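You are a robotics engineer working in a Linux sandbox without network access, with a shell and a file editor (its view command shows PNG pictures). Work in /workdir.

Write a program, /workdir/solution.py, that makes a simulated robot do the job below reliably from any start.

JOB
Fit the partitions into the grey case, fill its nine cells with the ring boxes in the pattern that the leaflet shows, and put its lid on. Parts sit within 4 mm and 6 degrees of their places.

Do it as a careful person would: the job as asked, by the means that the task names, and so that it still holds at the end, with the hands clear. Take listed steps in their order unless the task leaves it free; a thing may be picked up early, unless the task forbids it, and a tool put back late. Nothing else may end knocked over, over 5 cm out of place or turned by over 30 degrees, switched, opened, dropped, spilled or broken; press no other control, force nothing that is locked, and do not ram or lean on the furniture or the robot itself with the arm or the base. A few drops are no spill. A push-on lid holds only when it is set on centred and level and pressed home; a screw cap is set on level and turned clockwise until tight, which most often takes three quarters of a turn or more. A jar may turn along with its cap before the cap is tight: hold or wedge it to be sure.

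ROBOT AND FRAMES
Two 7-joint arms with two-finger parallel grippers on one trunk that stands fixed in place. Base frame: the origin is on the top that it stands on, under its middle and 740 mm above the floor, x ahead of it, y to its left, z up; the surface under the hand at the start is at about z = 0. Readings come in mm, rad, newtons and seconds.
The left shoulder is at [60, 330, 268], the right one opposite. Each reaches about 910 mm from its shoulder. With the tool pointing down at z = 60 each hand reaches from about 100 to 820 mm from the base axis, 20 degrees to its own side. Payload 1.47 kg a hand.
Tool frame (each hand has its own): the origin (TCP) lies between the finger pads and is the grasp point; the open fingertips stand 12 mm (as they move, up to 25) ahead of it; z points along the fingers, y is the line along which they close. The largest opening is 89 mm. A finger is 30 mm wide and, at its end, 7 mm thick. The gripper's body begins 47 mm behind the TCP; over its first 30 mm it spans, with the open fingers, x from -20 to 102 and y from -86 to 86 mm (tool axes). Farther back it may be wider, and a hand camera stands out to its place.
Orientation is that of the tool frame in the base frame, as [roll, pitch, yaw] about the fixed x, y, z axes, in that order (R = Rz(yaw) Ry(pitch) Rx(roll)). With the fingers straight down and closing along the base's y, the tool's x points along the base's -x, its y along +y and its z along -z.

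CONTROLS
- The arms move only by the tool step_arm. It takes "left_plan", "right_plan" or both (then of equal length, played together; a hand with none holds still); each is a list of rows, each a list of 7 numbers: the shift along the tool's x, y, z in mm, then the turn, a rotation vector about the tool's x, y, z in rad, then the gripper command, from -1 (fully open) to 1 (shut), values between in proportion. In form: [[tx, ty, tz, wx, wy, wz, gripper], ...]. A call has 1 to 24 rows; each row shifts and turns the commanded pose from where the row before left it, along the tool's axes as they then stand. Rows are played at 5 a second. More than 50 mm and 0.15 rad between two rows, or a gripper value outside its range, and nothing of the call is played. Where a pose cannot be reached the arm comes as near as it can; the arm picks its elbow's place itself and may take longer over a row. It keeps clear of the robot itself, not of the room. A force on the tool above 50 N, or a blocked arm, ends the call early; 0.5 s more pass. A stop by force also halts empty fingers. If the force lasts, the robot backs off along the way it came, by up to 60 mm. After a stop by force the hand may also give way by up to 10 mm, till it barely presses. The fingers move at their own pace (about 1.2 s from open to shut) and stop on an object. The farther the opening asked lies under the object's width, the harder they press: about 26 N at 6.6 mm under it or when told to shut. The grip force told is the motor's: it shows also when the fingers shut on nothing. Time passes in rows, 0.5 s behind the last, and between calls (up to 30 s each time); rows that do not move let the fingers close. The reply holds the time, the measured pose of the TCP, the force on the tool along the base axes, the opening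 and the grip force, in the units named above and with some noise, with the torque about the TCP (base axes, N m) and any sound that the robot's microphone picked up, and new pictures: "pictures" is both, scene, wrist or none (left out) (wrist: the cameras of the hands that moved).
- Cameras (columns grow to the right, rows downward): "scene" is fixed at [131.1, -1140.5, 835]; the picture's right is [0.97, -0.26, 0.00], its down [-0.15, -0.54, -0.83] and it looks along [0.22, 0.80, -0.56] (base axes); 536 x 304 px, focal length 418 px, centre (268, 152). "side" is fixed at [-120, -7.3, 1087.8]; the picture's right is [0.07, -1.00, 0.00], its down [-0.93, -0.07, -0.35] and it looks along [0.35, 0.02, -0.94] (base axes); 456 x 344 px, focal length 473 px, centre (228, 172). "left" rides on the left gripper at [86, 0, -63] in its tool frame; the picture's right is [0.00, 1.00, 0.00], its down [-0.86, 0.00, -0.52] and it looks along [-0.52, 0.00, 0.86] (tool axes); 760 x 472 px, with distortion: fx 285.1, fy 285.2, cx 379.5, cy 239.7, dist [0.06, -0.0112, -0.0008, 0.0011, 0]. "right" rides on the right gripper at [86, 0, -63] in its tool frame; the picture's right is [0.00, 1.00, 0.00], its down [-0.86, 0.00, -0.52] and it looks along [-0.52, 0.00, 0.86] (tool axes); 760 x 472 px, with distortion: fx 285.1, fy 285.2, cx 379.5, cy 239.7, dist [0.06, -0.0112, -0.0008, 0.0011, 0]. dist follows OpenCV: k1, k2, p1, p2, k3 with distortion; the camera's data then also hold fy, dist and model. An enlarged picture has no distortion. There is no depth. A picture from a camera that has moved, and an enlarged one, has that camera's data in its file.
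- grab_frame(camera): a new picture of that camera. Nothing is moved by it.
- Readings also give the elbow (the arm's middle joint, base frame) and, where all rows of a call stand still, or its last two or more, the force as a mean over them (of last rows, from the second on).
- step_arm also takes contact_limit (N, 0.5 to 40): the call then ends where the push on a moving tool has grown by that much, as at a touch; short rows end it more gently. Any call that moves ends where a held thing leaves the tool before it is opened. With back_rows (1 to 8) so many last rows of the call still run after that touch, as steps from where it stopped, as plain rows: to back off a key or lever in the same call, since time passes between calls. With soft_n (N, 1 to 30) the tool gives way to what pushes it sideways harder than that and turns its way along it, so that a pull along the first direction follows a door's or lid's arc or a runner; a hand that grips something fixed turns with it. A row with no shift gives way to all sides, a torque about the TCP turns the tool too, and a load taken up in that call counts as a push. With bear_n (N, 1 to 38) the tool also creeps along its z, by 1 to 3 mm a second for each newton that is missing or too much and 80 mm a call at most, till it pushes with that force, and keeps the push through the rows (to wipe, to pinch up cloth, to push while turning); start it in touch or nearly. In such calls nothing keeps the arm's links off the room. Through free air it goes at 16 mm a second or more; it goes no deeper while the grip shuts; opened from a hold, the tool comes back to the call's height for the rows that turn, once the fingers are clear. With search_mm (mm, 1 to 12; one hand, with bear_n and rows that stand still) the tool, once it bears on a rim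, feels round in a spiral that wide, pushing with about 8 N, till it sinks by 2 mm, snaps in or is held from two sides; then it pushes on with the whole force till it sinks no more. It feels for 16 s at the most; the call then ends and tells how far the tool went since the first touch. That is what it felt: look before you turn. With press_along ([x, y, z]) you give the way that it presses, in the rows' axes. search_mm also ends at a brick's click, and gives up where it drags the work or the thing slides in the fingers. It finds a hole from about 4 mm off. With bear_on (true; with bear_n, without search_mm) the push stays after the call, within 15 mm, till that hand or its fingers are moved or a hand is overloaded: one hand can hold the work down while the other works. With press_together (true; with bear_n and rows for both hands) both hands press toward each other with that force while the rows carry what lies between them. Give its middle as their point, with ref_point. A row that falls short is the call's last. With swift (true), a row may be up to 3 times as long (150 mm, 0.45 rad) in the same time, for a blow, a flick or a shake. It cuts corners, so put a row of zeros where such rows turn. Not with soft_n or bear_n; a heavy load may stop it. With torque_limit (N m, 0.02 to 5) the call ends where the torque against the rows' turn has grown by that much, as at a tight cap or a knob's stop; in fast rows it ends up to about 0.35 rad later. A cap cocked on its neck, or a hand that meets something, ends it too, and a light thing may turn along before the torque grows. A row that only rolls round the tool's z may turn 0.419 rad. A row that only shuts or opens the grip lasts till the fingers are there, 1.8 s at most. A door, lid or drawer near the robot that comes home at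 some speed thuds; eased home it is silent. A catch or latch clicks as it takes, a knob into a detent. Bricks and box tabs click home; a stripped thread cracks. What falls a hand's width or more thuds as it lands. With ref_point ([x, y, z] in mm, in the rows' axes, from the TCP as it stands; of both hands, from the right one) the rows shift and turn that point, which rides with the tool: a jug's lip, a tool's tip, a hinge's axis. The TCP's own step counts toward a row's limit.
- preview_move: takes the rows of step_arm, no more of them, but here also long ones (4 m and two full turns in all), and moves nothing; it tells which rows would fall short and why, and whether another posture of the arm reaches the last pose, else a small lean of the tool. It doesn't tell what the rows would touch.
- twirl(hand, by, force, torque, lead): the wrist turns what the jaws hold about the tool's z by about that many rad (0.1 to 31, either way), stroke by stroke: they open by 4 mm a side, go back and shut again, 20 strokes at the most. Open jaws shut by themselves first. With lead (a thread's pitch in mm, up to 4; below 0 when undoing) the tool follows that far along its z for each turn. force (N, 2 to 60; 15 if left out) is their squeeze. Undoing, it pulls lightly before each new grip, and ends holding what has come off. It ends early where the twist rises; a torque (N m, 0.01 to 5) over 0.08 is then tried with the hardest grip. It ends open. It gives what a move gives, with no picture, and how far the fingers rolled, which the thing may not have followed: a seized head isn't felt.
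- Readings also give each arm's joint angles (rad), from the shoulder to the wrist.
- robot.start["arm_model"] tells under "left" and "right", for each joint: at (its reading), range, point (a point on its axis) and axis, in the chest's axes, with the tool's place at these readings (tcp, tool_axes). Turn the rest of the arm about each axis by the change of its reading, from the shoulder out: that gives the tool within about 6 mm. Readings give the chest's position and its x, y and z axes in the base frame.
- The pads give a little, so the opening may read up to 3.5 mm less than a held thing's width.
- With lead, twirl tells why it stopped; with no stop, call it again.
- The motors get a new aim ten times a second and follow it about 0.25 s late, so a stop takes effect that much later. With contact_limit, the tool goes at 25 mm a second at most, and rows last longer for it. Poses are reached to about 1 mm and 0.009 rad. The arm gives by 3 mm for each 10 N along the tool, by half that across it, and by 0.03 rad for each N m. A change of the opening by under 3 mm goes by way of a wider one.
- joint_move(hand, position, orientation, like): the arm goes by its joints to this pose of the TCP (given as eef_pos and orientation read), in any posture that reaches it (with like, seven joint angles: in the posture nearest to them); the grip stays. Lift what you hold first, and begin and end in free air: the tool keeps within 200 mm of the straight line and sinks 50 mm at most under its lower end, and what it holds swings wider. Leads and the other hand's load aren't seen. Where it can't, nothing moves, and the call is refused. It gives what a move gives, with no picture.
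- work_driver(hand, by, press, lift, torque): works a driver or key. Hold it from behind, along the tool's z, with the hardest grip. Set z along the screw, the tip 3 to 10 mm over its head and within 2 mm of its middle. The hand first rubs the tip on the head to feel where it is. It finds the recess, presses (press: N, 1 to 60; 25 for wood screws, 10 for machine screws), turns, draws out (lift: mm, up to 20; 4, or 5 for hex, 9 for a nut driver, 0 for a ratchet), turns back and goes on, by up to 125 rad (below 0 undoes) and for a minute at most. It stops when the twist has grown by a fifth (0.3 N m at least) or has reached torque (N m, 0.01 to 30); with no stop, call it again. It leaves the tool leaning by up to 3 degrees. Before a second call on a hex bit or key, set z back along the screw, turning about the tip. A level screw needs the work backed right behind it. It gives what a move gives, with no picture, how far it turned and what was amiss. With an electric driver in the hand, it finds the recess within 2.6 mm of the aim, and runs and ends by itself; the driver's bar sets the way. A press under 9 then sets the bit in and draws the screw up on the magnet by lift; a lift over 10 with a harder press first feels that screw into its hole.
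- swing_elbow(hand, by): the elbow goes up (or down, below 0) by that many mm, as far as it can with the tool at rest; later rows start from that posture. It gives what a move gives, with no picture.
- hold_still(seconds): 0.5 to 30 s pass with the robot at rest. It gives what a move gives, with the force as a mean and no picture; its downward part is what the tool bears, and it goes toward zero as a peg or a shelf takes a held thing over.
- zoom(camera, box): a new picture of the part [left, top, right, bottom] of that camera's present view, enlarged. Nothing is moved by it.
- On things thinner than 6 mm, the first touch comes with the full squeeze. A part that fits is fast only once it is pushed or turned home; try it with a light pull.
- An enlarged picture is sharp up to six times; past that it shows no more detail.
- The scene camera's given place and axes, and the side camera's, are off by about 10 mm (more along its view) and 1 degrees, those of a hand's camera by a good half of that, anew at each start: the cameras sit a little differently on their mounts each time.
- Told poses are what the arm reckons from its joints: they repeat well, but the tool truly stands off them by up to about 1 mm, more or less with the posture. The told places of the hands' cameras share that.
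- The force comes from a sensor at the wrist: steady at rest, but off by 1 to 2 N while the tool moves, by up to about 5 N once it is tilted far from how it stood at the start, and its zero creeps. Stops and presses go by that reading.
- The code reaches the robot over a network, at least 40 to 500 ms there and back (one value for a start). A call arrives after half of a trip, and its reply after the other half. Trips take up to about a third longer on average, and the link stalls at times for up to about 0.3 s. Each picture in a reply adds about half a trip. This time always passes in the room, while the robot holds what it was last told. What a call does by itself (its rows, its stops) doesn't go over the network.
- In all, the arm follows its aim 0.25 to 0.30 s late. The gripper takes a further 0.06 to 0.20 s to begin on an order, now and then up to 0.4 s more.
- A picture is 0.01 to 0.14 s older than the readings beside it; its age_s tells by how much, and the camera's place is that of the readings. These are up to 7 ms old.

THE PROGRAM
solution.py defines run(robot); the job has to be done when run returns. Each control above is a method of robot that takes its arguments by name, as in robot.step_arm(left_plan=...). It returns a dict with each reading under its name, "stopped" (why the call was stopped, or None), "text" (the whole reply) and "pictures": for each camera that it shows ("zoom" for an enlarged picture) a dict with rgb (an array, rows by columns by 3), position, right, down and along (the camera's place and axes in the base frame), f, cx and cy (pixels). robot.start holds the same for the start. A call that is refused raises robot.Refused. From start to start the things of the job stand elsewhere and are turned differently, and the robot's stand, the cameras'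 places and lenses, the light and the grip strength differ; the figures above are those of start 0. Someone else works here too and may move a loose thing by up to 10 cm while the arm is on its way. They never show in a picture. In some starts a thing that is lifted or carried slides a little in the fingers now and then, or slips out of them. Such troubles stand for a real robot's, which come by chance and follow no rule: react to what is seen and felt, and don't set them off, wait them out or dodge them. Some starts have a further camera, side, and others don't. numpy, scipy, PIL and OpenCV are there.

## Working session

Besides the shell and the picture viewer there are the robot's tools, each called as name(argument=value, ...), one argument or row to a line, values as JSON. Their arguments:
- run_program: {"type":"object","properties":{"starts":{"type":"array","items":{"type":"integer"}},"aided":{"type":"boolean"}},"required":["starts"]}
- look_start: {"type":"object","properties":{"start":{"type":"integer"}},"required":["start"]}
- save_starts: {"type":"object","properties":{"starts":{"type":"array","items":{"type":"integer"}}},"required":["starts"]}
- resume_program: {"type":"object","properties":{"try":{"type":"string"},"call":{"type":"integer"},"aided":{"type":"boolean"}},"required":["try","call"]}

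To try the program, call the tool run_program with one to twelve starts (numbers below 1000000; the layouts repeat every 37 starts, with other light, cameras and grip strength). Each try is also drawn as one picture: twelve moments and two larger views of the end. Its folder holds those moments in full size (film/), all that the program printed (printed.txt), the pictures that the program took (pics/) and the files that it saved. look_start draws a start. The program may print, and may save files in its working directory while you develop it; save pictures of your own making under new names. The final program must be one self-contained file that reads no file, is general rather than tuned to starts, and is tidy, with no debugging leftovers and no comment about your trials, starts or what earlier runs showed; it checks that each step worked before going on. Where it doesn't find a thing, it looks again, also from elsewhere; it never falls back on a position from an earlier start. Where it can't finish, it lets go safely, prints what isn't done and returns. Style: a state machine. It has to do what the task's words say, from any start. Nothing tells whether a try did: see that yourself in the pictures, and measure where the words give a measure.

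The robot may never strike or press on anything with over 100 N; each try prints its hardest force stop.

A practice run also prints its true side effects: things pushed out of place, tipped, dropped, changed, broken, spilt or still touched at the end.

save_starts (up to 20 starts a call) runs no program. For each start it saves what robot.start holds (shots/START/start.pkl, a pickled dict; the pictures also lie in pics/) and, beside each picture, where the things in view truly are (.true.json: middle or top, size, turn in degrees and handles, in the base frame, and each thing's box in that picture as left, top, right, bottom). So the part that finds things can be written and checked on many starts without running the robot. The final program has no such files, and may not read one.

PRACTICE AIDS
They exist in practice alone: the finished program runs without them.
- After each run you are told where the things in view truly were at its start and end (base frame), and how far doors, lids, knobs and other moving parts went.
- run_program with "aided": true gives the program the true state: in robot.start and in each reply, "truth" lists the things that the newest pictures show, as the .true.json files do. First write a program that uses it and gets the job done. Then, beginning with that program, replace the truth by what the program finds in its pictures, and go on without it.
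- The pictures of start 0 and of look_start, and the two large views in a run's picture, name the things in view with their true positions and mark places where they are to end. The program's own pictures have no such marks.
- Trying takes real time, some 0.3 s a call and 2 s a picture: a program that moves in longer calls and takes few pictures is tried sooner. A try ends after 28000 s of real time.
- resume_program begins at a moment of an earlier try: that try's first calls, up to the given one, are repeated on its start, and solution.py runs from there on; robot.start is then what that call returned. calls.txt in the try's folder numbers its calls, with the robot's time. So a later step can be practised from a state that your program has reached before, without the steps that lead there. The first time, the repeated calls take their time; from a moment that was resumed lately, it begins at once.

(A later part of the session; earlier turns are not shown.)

```bash
cd /workdir && cat src/m_job.py
```

```text
# ---------------------------------------------------------------- the job

CLEARANCE = 9.0
DRAG_LAG = 7.0  # how far a dragged part stays behind the fingertips
BARRED = 12  # a pick that the robot's guard forbids counts as so many failures
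IN_HOLDER = np.array([1.2, 1.2, 1.2, 0.003, 0.003, 0.006])


class Job:
    """The state machine. Each state is a method that gives the next one; after a Trouble, recover takes over."""

    def __init__(self, robot):
        readings = dict(robot.start)
        self.robot = robot
        self.arms = [Arm(robot, name, readings) for name in ("right", "left")]  # the one in use comes first
        self.table = Table()
        self.survey = None
        self.room_views, self.leaflet_views = [], []
        self.sighting = None  # a view, and the place in it of what may be a fallen part
        self.seat, self.transfer = None, None
        self.held = None  # the pose of the part in the hand, in the tool frame
        self.lid_spot = None
        self.shunned = []
        self.troubles = 0
        self.stuck = False  # whether the last trouble was that an arm found no way

    def run(self):
        state = self.find_case
        while state is not None:
            try:
                state = state()
            except Exception as trouble:
                print(f"{state.__name__}: {trouble}")
                self.troubles += 1
                self.stuck = isinstance(trouble, NoWay)
                state = self.recover if self.troubles < 40 else self.finish
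                if self.troubles > 43:
                    break
        left = [str(seat) for seat in self.table.seats if seat.part is None] if self.table.seats else ["the whole job"]
        print("Not done: " + "; ".join(left) if left else "The case is packed and its lid is on.")

    # ------------------------------------------------------------ what the states use

    @property
    def arm(self):
        return self.arms[0]

    def use(self, arm):
        """Gets the other arm out of the way."""
        self.arms.sort(key=lambda other: other is not arm)
        self.park(self.arms[1])

    def park(self, arm):
        if np.abs(arm.joints - arm.parking).max() > 0.3:
            self.travel(arm, arm.parking)

    def travel(self, arm, joints):
        carried = self.transfer.part if len(arm.load) else None
        for retry in range(4):
            space = space_for(arm, self.arms[self.arm is arm], self.table, without=carried)
            way = space.route(arm.joints, joints, retry) or []
            try:
                for leg in [leg for a, b in zip([arm.joints] + way, way) for leg in arm.legs(a, b)]:
                    if not arm.joint_move(leg):
                        raise Trouble(arm.readings["stopped"])
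                    if np.abs(arm.joints - leg).max() > 0.5:
                        break
            except self.robot.Refused:
                continue
            if apart(arm.pose, arm.chain.tool(joints))[0] < 10:
                return
        raise NoWay(f"no way was found for the {arm.name} arm")

    def look(self, arm=None):
        arm = arm or self.arm
        return View(self.robot.grab_frame(camera=arm.name)["pictures"][arm.name], arm)

    def look_round(self, arm, point, height):
        """Views of the point from up to four sides."""
        views = []
        for yaw, aside, higher in ((0, -85, 25), (0, 85, 25), (math.pi / 2, 0, 0), (-math.pi / 2, 0, 0)):
            yaws = yaw + np.array([0, -0.35, 0.35])
            _, joints = viewpoint(arm, self.arms[self.arm is arm], self.table, point, height + higher, yaws, aside)
            if joints is not None:
                self.use(arm)
                with contextlib.suppress(NoWay):
                    self.travel(arm, joints)
                    views.append(self.look())
        return views

    def look_from_above(self, point, heights=(240, 170, 320), arms=None):
        """A view of the point by the arm that gets there more easily; None if neither does."""
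        best = math.inf, None, None
        for (rank, height), (arm, other) in itertools.product(enumerate(heights), itertools.permutations(self.arms)):
            extra = 1.5 * rank + 2 * (arm is not self.arm)
            if arm in (arms or self.calibrated) and best[0] > extra + 1:
                cost, joints = viewpoint(arm, other, self.table, point, height, ALL_ROUND)
                best = min(best, (cost + extra, arm, joints), key=lambda option: option[0])
        if best[1] is None:
            return None
        self.use(best[1])
        self.travel(*best[1:])
        return self.look()

    @property
    def calibrated(self):
        return [arm for arm in self.arms if arm.calibrated]

    def note_room(self, views):
        """Finds the walls and the leaflet; views of a calibrated camera count for more."""
        self.room_views += views
        doubt = [0 if view.arm.calibrated else 1 for view in self.room_views]
        self.table.reach = np.max([table_reach(view) - 20 * less for view, less in zip(self.room_views, doubt)], 0)
        feet = [(*find_leaflet(view, self.table.reach[0]), less) for view, less in zip(self.room_views, doubt)]
        self.table.leaflet = max(feet, key=lambda foot: foot[0] * (1 - 0.15 * foot[2]))[1]
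        for arm in self.arms:
            arm.choose_parking(self.table.walls())

    def note_parts(self, view, kinds=tuple(HALF)):
        self.survey.note(view)
        self.table.reach = np.maximum(self.table.reach, table_reach(view))
        found = parts_in(view, self.table, view.eye, min(520, 1.5 * view.eye[2]), kinds)
        self.table.note(found)
        return found

    def note_case(self, view, blocks=()):
        """Measures the case anew; its holder leaves it little play. Once boxes hide the rim, a view counts half."""
        arm, tall = view.arm, [block for part in self.table.parts if part.kind == "box" for block in part.blocks]
        fit = Fit([view], case_edges, arm.case, IN_HOLDER, (6, 3, 2), tall + list(blocks))
        if fit.quality(25) > 0.6:
            arm.case = toward(arm.case, levelled(fit.pose @ pose(UP * CASE_RIM), 0), 1 if self.seat.kind in NOTCH else 0.5)
        self.table.set_case(arm.case)

    def measure(self, view, part):
        """The pose of a part that should stand where it was last seen, or None."""
        if part.kind == "box" and tilt_of(part.pose) > 0.15:
            place = fit_held_box(view, part.colour, part.pose, (2, 2, 2, 0.03, 0.03, 0.03))
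            if place is not None:
                place[:3, 3] = place_on_level(view, place, max(part.pose[2, 3], np.abs(place[2, :3]) @ part.half))
        elif part.kind == "box":
            found = [box for box in find_boxes(view, Sheet(part.pose[:3, 3] * (1, 1, 0), 35, 1.5), part.pose[2, 3])
                     if box.colour == part.colour and apart(box.pose, part.pose)[0] < 25]
            if not found:
                return None
            place = resting(view, found[0].pose, part.half, part.half[2] + CASE_FLOOR * self.table.in_case(part.pose[:3, 3]))
        elif part.kind == "lid":
            place = fit_lid(view, part.pose, (5, 5, 5, 0.03, 0.03, 0.03))
            place = None if place is None else resting(view, place, part.half, part.half[2])
        else:
            place = fit_partition(view, part.kind, part.pose, (4, 3, 0, 0, 0, 0.02))
        return None if place is None else turned_like(place, part.pose)

    def measure_held(self, view):
        """The pose of the part in the hand: it can have slid along the pads and turned between them."""
        part, expected = self.transfer.part, view.tool @ self.held
        closing = np.abs(view.tool[:3, 1] @ expected[:3, :3]) > 0.7
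        loose = np.r_[np.where(closing, 1.0, 4.0), np.where(closing, 0.06, 0.012)]
        if part.kind == "box":
            return fit_held_box(view, part.colour, expected, loose)
        if part.kind == "lid":
            return fit_lid(view, expected, loose)
        return fit_partition(view, part.kind, expected, (4, 1, 0, 0, 0, 0.015))

    def plan(self, parts, goal):
        """The best transfer of one of the parts, or None."""
        best = None
        for part in parts:
            best = direct_transfer(self.arms, self.table, part, goal, self.shunned, best.cost if best else math.inf) or best
        for part in parts:
            if best is None and part.kind in NOTCH and tilt_of(part.pose) > 0.4:
                best = handed_transfer(self.arms, self.table, part, goal, self.shunned)
                if best is None or self.seat.tries % 4 == 3:
                    best = drag_transfer(self.arms, self.table, part, len(self.shunned)) or best
            if best is None and part.kind == "box" and self.table.astray(part):
                spots = self.survey.free_spots(goal[:3, 3])[self.seat.tries % 3:]
                for box in [part] + self.table.packed_round(part):
                    best = best or aside_transfer(self.arms, self.table, box, spots, self.shunned)
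        return best

    @property
    def gripping(self):
        return abs(self.arm.width - self.transfer.grasp.width + 0.5) < min(4.0, 0.6 * self.transfer.grasp.width)

    def check_grip(self):
        if not self.gripping:
            raise Trouble(f"the {self.transfer.part} is not between the fingers")

    def lose(self, part):
        self.survey.suspect(part.pose[:3, 3])
        self.table.forget(part)
        for seat in self.table.seats:
            seat.searches *= not seat.takes(part)

    def take_hold(self):
        self.held = self.transfer.grasp.squared(inverse(self.arm.pose) @ self.transfer.part.pose)
        self.arm.load = moved_balls(self.held, block_balls(self.transfer.part.half))

    def goal(self):
        """Where the part in the hand is to go, by the newest measure of the case."""
        return turned_like(self.table.case @ self.seat.local, self.transfer.goal)

    def tool_for(self, place):
        return place @ inverse(self.held)

    def lower(self, *places, limit):
        """Takes the held part through the poses and on till it is felt to stand; tells how high above the last it is."""
        self.arm.glide(*map(self.tool_for, places), self.tool_for(raised(places[-1], -12)), step=4, contact_limit=limit)
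        self.check_grip()
        return (self.arm.pose @ self.held)[2, 3] - places[-1][2, 3]

    def let_go(self):
        arm, transfer = self.arm, self.transfer
        if self.held is not None:
            transfer.part.pose = arm.pose @ self.held
        self.held, arm.load = None, arm.load[:0]
        arm.grip(transfer.grasp.release)
        arm.glide(raised(arm.aim, 60), step=15)

    def in_place(self, seat, place):
        off = inverse(self.table.case @ seat.local) @ turned_like(place, self.table.case @ seat.local)
        slack = 1 + 0.08 * min(seat.tries, 4)
        aside, height, tilt = {"box": (2.4, 3.0, 0.07), "lid": (2.7, 3.0, 0.03)}.get(seat.kind, (2.7, 5.5, 0.065))
        return (np.linalg.norm(off[:2, 3]) < aside * slack and abs(off[2, 3]) < height * slack
                and abs(yaw_of(off)) < 0.075 * slack and tilt_of(off) < tilt * slack)

    # ------------------------------------------------------------ states: getting to know the table

    def find_case(self):
        views = [View(self.robot.start["pictures"][arm.name], arm) for arm in self.arms]
        self.note_room(views)
        fit = find_case(views, least=45)
        for x, y in ((330, 0), (330, 300), (330, -250), (330, 520), (520, 150), (150, 150)):
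            if fit is None:
                view = self.look_from_above(np.array([x, y, 0.0]), (360, 420), self.arms)
                if view is not None:
                    self.note_room([view])
                    fit = find_case([view])
        if fit is None:
            print("The case was not found.")
            return self.finish
        self.table.set_case(fit.start)
        self.survey = Survey(self.table)
        return self.calibrate

    def calibrate(self):
        """Each camera looks at the case from several sides to learn how it truly sits on its hand."""
        for arm in [arm for arm in self.arms if not arm.calibrated]:
            views = self.look_round(arm, self.table.case[:3, 3] + UP * CASE_RIM, 235)
            fits = [fit for fit in (find_case([view]) for view in views) if fit is not None]
            if len(fits) >= 3 - (self.troubles > 2):
                joint = calibrate(fits)
                arm.calibrated = joint.quality(150) > 0.7
                if arm.calibrated:
                    arm.case = joint.pose
                    self.table.set_case(joint.pose)
                    self.note_room(views[:2])
                    self.leaflet_views += views
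                    for view in views:
                        self.note_parts(view)
                else:
                    arm.mount_error = np.zeros(6)
        if not self.calibrated:
            raise Trouble("no camera got enough views of the case")
        return self.read_leaflet

    def read_leaflet(self):
        """The leaflet stands behind the case. Its pattern counts as read when most views agree on it, two at least."""
        leaflet = self.table.leaflet
        patterns = [] if leaflet is None else list(filter(None, (read_pattern(view, leaflet) for view in self.leaflet_views)))
        pattern = max(patterns, key=patterns.count, default=None)
        if patterns.count(pattern) >= max(2, 0.7 * len(patterns)):
            self.table.seats = seats_in_order(pattern)
            return self.choose
        if self.troubles > 8:
            print("The leaflet could not be read.")
            return self.finish
        arm = self.calibrated[self.troubles % len(self.calibrated)]
        views = self.look_round(arm, apply(self.table.case, (60, 0, 0)), 200 + 20 * self.troubles)
        self.note_room(views)
        self.leaflet_views += views
        raise Trouble("more views of the leaflet were needed")

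    def search(self):
        self.seat.searches += 1
        view = self.look_from_above(self.survey.next_spot(self.seat))
        if view is None:
            return self.choose
        self.note_parts(view, ("box", "lid") if self.survey.disturbed else tuple(HALF))
        if self.survey.disturbed and self.table.missing(self.seat):
            self.sighting = view, spot_fallen(view, self.table, Part(self.seat.kind, None, self.seat.colour))
            return self.choose if self.sighting[1] is None else self.examine
        return self.choose

    def examine(self):
        """Looks at a fallen part from several sides to learn how it lies."""
        view, rough = self.sighting
        view = view or self.look_from_above(rough[:3, 3])
        views = [] if view is None else [view] + self.look_round(view.arm, rough[:3, 3], 180)
        for view in views:
            self.note_parts(view, ("box",))
        known = [part for part in self.table.loose(self.seat) if part.kind == "box" and apart(part.pose, rough)[0] < 30]
        part = known[0] if known else Part(self.seat.kind, None, self.seat.colour)
< truncated lines 305-333 >
...self.transfer and self.seat.kind == "lid":
                return self.clear_lid
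            if self.transfer:
                return self.drag if self.transfer.dragged else self.pinch_up if self.transfer.onward else self.approach
            if loose and self.seat.tries < 2:
                break
        return self.reconsider if stage else self.finish

    def reconsider(self):
        """As far as is known, there is no way to any part for the seat: one of them is looked at anew."""
        loose = self.table.loose(self.seat)
        if not loose:
            return self.search
        self.seat.tries += 1
        part = loose[self.seat.tries % len(loose)]
        self.lose(part)
        self.sighting = None, part.pose
        return self.examine

    def clear_lid(self):
        """A lid that has come down on the case may have moved boxes, so it first goes back to where it lay."""
        lid = self.transfer.part
        if lid.pose[2, 3] < lid.half[2] + 5 or not self.table.in_case(lid.pose[:3, 3], lid.half[0]):
            self.lid_spot = lid.pose if self.lid_spot is None else self.lid_spot
            return self.inspect
        if self.lid_spot is not None and self.seat.tries < 6:
            back = direct_transfer(self.arms, self.table, lid, self.lid_spot, self.shunned, math.inf)
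            if back:
                self.transfer, back.aside = back, True
        return self.approach

    def inspect(self):
        """Before the lid goes on: are all nine boxes still in their places?"""
        self.use(self.transfer.arm)
        unchecked = [seat for seat in self.table.seats if seat.kind == "box"]
        for height in (170, 230):
            view = self.look_from_above(self.table.case[:3, 3] + UP * CASE_RIM, (height, 290), [self.arm]) if unchecked else None
            if view is not None:
                self.note_case(view)
                for seat in list(unchecked):
                    place = self.measure(view, seat.part)
                    if place is not None:
                        unchecked.remove(seat)
                        seat.part.pose = place
                        seat.part = seat.part if self.in_place(seat, place) else None
        for seat in unchecked:
            self.lose(seat.part)
        return self.approach if all(seat.part for seat in self.table.seats if seat.kind != "lid") else self.choose

    def approach(self):
        """Goes over the part and makes sure of where it and its neighbours stand.

        A partition that has just been examined from several sides need not show in this one view."""
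        transfer, part = self.transfer, self.transfer.part
        self.use(transfer.arm)
        if abs(self.arm.opening - transfer.grasp.opening) > 0.5:
            self.arm.grip(transfer.grasp.opening)
        if failures(self.shunned, *transfer.attempt) < BARRED and not self.arm.may_reach(part.pose @ transfer.grasp.local):
            self.shunned += [transfer.attempt] * BARRED
            return self.choose
        self.travel(self.arm, transfer.over_part)
        view = self.look()
        place = self.measure(view, part)
        if place is None and part.kind in NOTCH and not part.seen_from:
            place = part.pose
        if place is None:
            self.lose(part)
        self.note_parts(view, ("box", "lid") if place is None else ("box",))
        if place is None:
            raise Trouble(f"the {part} is not where it was")
        part.pose, part.seen_from = place, np.linalg.norm(place[:3, 3] - view.eye)
        distance, angle = apart(place, transfer.origin)
        pick, grasp = place @ transfer.grasp.local, transfer.grasp
        if distance > 10 or angle > 0.15 or finger_gap(pick, (grasp.opening, grasp.width), self.table.things(part)) < 0.5:
            raise Trouble(f"the {part} or its neighbour stands otherwise than was thought")
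        return self.reach

    def reach(self):
        """Lowers the open fingers round the part, and looks whether one that stands free on the table is still there."""
        arm, part = self.arm, self.transfer.part
        pick = part.pose @ self.transfer.grasp.local
        if not arm.glide(withdrawn(pick, 40), pick, step=10, contact_limit=6):
            raise Trouble(f"the fingers did not get down to the {part}")
        if part.kind in NOTCH or self.table.in_case(part.pose[:3, 3]) or tilt_of(part.pose) > 0.15:
            return self.grasp
        view = self.look()
        place = fit_held_box(view, part.colour, part.pose, (3, 3, 0, 0, 0, 0.05)) if part.kind == "box" else self.measure(view, part)
        if place is None and self.seat.tries < 2 or place is not None and not np.allclose(apart(place, part.pose), 0, atol=(3.5, 0.1)):
            raise Trouble(f"the {part} is no longer between the fingers")
        return self.grasp

    def grasp(self):
        arm, transfer = self.arm, self.transfer
        arm.grip(0)
        if not self.gripping and not self.table.doubtful(transfer.part):
            self.lose(transfer.part)
        self.check_grip()
        transfer.origin = transfer.part.pose
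        self.take_hold()
        lifted = arm.glide(raised(arm.aim, 62), step=10, contact_limit=15)
        self.check_grip()
        if not lifted:
            raise Trouble(f"the {transfer.part} did not come up freely")
        return self.carry

    def carry(self):
        self.travel(self.arm, self.transfer.over_goal)
        self.check_grip()
        return self.hand_over if self.transfer.onward else self.set_aside if self.transfer.aside else self.line_up

    def line_up(self):
        """Holds the part just over its place and measures both in one picture, till they are in line."""
        part = self.transfer.part
        height = {"box": 43, "lid": 25}.get(part.kind, CASE_RIM - CASE_FLOOR) + CLEARANCE
        for _ in range(3):
            hover = self.tool_for(raised(self.goal(), height))
            if not self.arm.glide(hover, step=10, contact_limit=6):
                raise Trouble(f"the {part} could not be brought over its place")
            view = self.look()
            place = self.measure_held(view)
            if place is not None:
                self.held = inverse(view.tool) @ place
            part.pose = view.tool @ self.held
            if part.kind != "lid":
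                self.note_case(view, part.blocks)
            if np.allclose(apart(self.tool_for(raised(self.goal(), height)), hover), 0, atol=(5, 0.06)):
                break
        return {"box": self.set_box, "lid": self.set_lid}.get(part.kind, self.set_partition)

    def set_partition(self):
        """One end goes in first, well clear of its wall, and feels for that wall; then the other end clears its own."""
        half, goal, rim = self.transfer.part.half, self.goal(), CASE_RIM - CASE_FLOOR

        def entry(end, along, height, slope):
            return goal @ pose((end * along, 0, height - half[2]), rot((0, end * slope / half[0], 0))) @ pose(UP * half[2])

        def crowding(end):
            joints = self.arm.chain.follow(self.arm.joints, self.tool_for(entry(end, 0, rim, 5)))
            return math.inf if joints is None else space_for(*self.arms, self.table).crowding(joints[None])[0]

        end = sorted((1, -1), key=crowding)[self.seat.tries % 2]
        way_in = entry(end, -2.5, rim + CLEARANCE, 5), entry(end, -2.5, rim + 2, 5)
        if not self.arm.glide(*map(self.tool_for, way_in), step=3, contact_limit=4):
            return self.try_again
        if self.arm.glide(self.tool_for(entry(end, 8, rim + 2, 5)), step=0.6, contact_limit=3.5):
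            return self.try_again
        along = end * (inverse(goal) @ self.arm.pose @ self.held @ pose(-UP * half[2]))[0, 3] - 0.7
        gap = self.lower(entry(end, along, rim + 2, 5), entry(end, along, rim - 6, 0), entry(end, along, 0, 0), limit=8)
        return self.release if gap < rim - 6 else self.try_again

    def set_box(self):
        return self.release if self.lower(raised(self.goal(), 30), self.goal(), limit=5) < 6 else self.try_again

    def set_lid(self):
        return self.release if self.lower(raised(self.goal(), 18), self.goal(), limit=16) < 3 else self.try_again

    def try_again(self):
        """The part stopped short of its place: up again, still held, for a new look."""
        self.seat.tries += 1
        if self.seat.tries % 4 == 0:
            raise Trouble(f"the {self.transfer.part} does not go into its place")
        self.arm.glide(raised(self.arm.aim, 20), step=10)
        return self.line_up

    def release(self):
        self.let_go()
        return self.verify

    def verify(self):
        """Looks whether the part sits in its place; if not, it is taken up again from where it is."""
        part, goal = self.transfer.part, self.goal()
        part.pose = goal
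        if part.kind in ("long", "short"):
            aside = (self.table.case[:3, 3] - goal[:3, 3]) * (1, 1, 0)
            self.arm.glide(shifted(self.arm.aim, 60 * aside / np.linalg.norm(aside)), step=20)
        view = self.look()
        if part.kind != "lid":
            self.note_case(view)
        place = self.measure(view, part) if part.kind in ("box", "lid") else fit_seated_partition(view, part.kind, self.goal())
        if place is None:
            self.lose(part)
            raise Trouble(f"the {part} is not to be seen in its place")
        part.pose = place
        if not self.in_place(self.seat, place):
            raise Trouble(f"the {part} does not sit right")
        self.seat.part = part
        return self.choose

    # ------------------------------------------------------------ states: a part that is toppled or in the way

    def set_aside(self):
        """Lets the part down, a toppled box onto one edge; where it has settled is then looked at anew."""
        self.seat.tries += 1
        if self.lower(raised(self.transfer.goal, 25), self.transfer.goal, limit=4) > 10:
            raise Trouble(f"something is in the way of the {self.transfer.part}")
        self.let_go()
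        self.lose(self.transfer.part)
        return self.choose

    def drag(self):
        """Slides a flat partition clear under a light push of the fingertips; where it went is then looked at anew."""
        arm, transfer = self.transfer.arm, self.transfer
        self.use(arm)
        arm.grip(0)
        self.travel(arm, transfer.over_part)
        press = transfer.part.pose @ transfer.grasp.local
        if arm.glide(raised(press, 40), raised(press, 15), step=10, contact_limit=5):
            arm.glide(raised(press, -8), step=1.5, contact_limit=2)
        if abs(arm.pose[2, 3] - press[2, 3]) > 5:
            raise Trouble(f"the fingertips did not come down on the {transfer.part}")
        stroke = (transfer.goal - transfer.origin)[:3, 3]
        arm.glide(shifted(arm.aim, stroke * (1 + DRAG_LAG / np.linalg.norm(stroke))), step=4, bear_n=4)
        arm.aim = arm.pose
        arm.glide(raised(arm.aim, 60), step=15)
        self.seat.tries += 1
        self.shunned.append(transfer.attempt)
        self.lose(transfer.part)
        return self.choose

    def pinch_up(self):
        """Feels down beside both long edges to what the partition lies on."""
        arm, transfer = self.transfer.arm, self.transfer
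        self.use(arm)
        arm.grip(transfer.grasp.opening)
        self.travel(arm, transfer.over_part)
        pick = transfer.part.pose @ transfer.grasp.local
        if arm.glide(raised(pick, 40), raised(pick, 22), step=10, contact_limit=5):
            arm.glide(raised(pick, -6), step=1.5, contact_limit=3)
        if arm.pose[2, 3] > pick[2, 3] + 2.5:
            raise Trouble(f"the fingers did not get down beside the {transfer.part}")
        return self.grasp

    def hand_over(self):
        (giver, taker), part, onward = self.arms, self.transfer.part, self.transfer.onward
        part.pose = giver.pose @ self.held
        taker.grip(30)
        self.travel(taker, onward.over_part)
        place = fit_partition(self.look(taker), part.kind, part.pose, (0, 5, 0, 0, 0, 0.06))
        part.pose = part.pose if place is None else place
        pick = part.pose @ onward.grasp.local
        if taker.glide(raised(pick, 40), pick, step=10, contact_limit=6):
            taker.grip(0)
        if not 1.2 < taker.width < 8:
            taker.grip(30)
            taker.glide(raised(taker.aim, HOVER), step=15)
            self.park(taker)
            raise Trouble(f"the {taker.name} hand did not get hold of the {part}")
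        giver.grip(40)
        giver.load = giver.load[:0]
        onward.origin, onward.over_part = onward.goal, onward.over_goal
        self.arms.reverse()
        self.transfer = onward
        self.take_hold()
        giver.glide(giver.aim @ pose((0, 0, -60)), step=15)
        self.park(giver)
        self.check_grip()
        return self.carry

    # ------------------------------------------------------------ states: trouble, and the end

    def recover(self):
        """Frees the hand: a part that is still held goes back to where it was taken from, a lost one is looked for."""
        if not self.table.seats:
            return self.read_leaflet if self.calibrated else self.calibrate if self.survey else self.find_case
        arm, transfer = self.arm, self.transfer
        if transfer is not None:
            self.seat.tries += 1
            self.shunned += [transfer.attempt] * (3 if self.stuck else 1)
        if self.held is not None and arm.width < 0.4 * transfer.grasp.width:
            for point in line_points(transfer.origin[:3, 3], arm.pose[:3, 3], 80):
                self.survey.suspect(point)
            transfer.part.pose = transfer.origin
            self.lose(transfer.part)
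            self.held, arm.load = None, arm.load[:0]
        if self.held is not None:
            self.put_back()
        elif arm.pose[2, 3] < 100:
            if transfer is not None and arm.opening < transfer.grasp.width:
                arm.grip(transfer.grasp.opening)
            arm.glide(raised(arm.aim, 125 - arm.pose[2, 3]), step=15)
        return self.choose

    def put_back(self):
        arm, transfer = self.arm, self.transfer
        if np.linalg.norm((arm.pose @ self.held - transfer.origin)[:2, 3]) > 15:
            arm.glide(raised(arm.aim, max(5, 115 - arm.pose[2, 3])), step=10)
            self.travel(arm, transfer.over_part)
        over = raised(transfer.origin, min(40, (arm.pose @ self.held - transfer.origin)[2, 3]))
        gap = self.lower(over, transfer.origin, limit=5)
        self.let_go()
        if gap > 3:
            self.lose(transfer.part)

    def finish(self):
        if self.held is not None:
            if self.troubles > 41:
                self.lower(levelled(self.arm.pose @ self.held, self.transfer.part.half[2]), limit=5)
                self.let_go()
            else:
                self.put_back()
        for arm in self.arms:
            self.park(arm)
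        return None


def run(robot):
    Job(robot).run()
```

```bash
cd /workdir && head -5 runs/059_start7416/calls.txt | cut -c1-300; grep -n "" runs/059_start7416/calls.txt | sed -n 20,75p | cut -c1-170; ls runs/059_start7416/pics | head -40 | tr '\n' ' '
```

```text
1 3.7 s joint_move
2 5.5 s joint_move
3 6.0 s grab_frame
4 8.8 s joint_move
5 9.2 s grab_frame
20:20 63.0 s preview_move
21:21 67.5 s joint_move
22:22 67.9 s grab_frame
23:23 72.3 s step_arm
24:24 73.9 s step_arm
25:25 77.0 s step_arm
26:26 78.5 s step_arm
27:27 80.2 s step_arm
28:28 82.4 s joint_move
29:29 82.9 s grab_frame
30:30 86.4 s joint_move
31:31 88.8 s joint_move
32:32 90.0 s joint_move
33:33 90.5 s grab_frame
34:34 92.2 s joint_move
35:35 95.0 s joint_move
36:36 96.5 s joint_move
37:37 97.0 s grab_frame
38:38 101.8 s joint_move
39:39 102.2 s grab_frame
40:40 107.2 s preview_move
41:41 111.3 s joint_move
42:42 111.8 s grab_frame
43:43 116.3 s step_arm
44:44 118.1 s step_arm
45:45 121.6 s step_arm
46:46 126.0 s joint_move
47:47 127.7 s step_arm
48:48 128.2 s grab_frame
49:49 130.7 s step_arm
50:50 133.8 s step_arm
51:51 137.0 s step_arm
52:52 138.7 s step_arm
53:53 140.5 s step_arm
54:54 142.1 s step_arm
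55:55 142.5 s grab_frame
56:56 149.4 s joint_move
57:57 151.8 s step_arm
58:58 152.2 s preview_move
59:59 156.2 s joint_move
60:60 156.7 s grab_frame
61:61 161.1 s step_arm
62:62 162.9 s step_arm
63:63 166.4 s step_arm
64:64 169.5 s joint_move
65:65 172.6 s joint_move
66:66 173.8 s joint_move
67:67 175.6 s step_arm
68:68 176.1 s grab_frame
69:69 178.6 s step_arm
70:70 181.0 s step_arm
71:71 183.4 s step_arm
72:72 185.1 s step_arm
73:73 186.9 s step_arm
74:74 188.7 s step_arm
75:75 189.2 s grab_frame
000_left.json 000_left.png 000_right.json 000_right.png 000_scene.json 000_scene.png 000_side.json 000_side.png 004_right.json 004_right.png 006_right.json 006_right.png 009_right.json 009_right.png 011_right.json 011_right.png 016_left.json 016_left.png 019_left.json 019_left.png 021_left.json 021_left.png 024_left.json 024_left.png 029_left.json 029_left.png 039_left.json 039_left.png 044_left.json 044_left.png 049_left.json 049_left.png 052_left.json 052_left.png 056_left.json 056_left.png 064_left.json 064_left.png 073_left.json 073_left.png 
```

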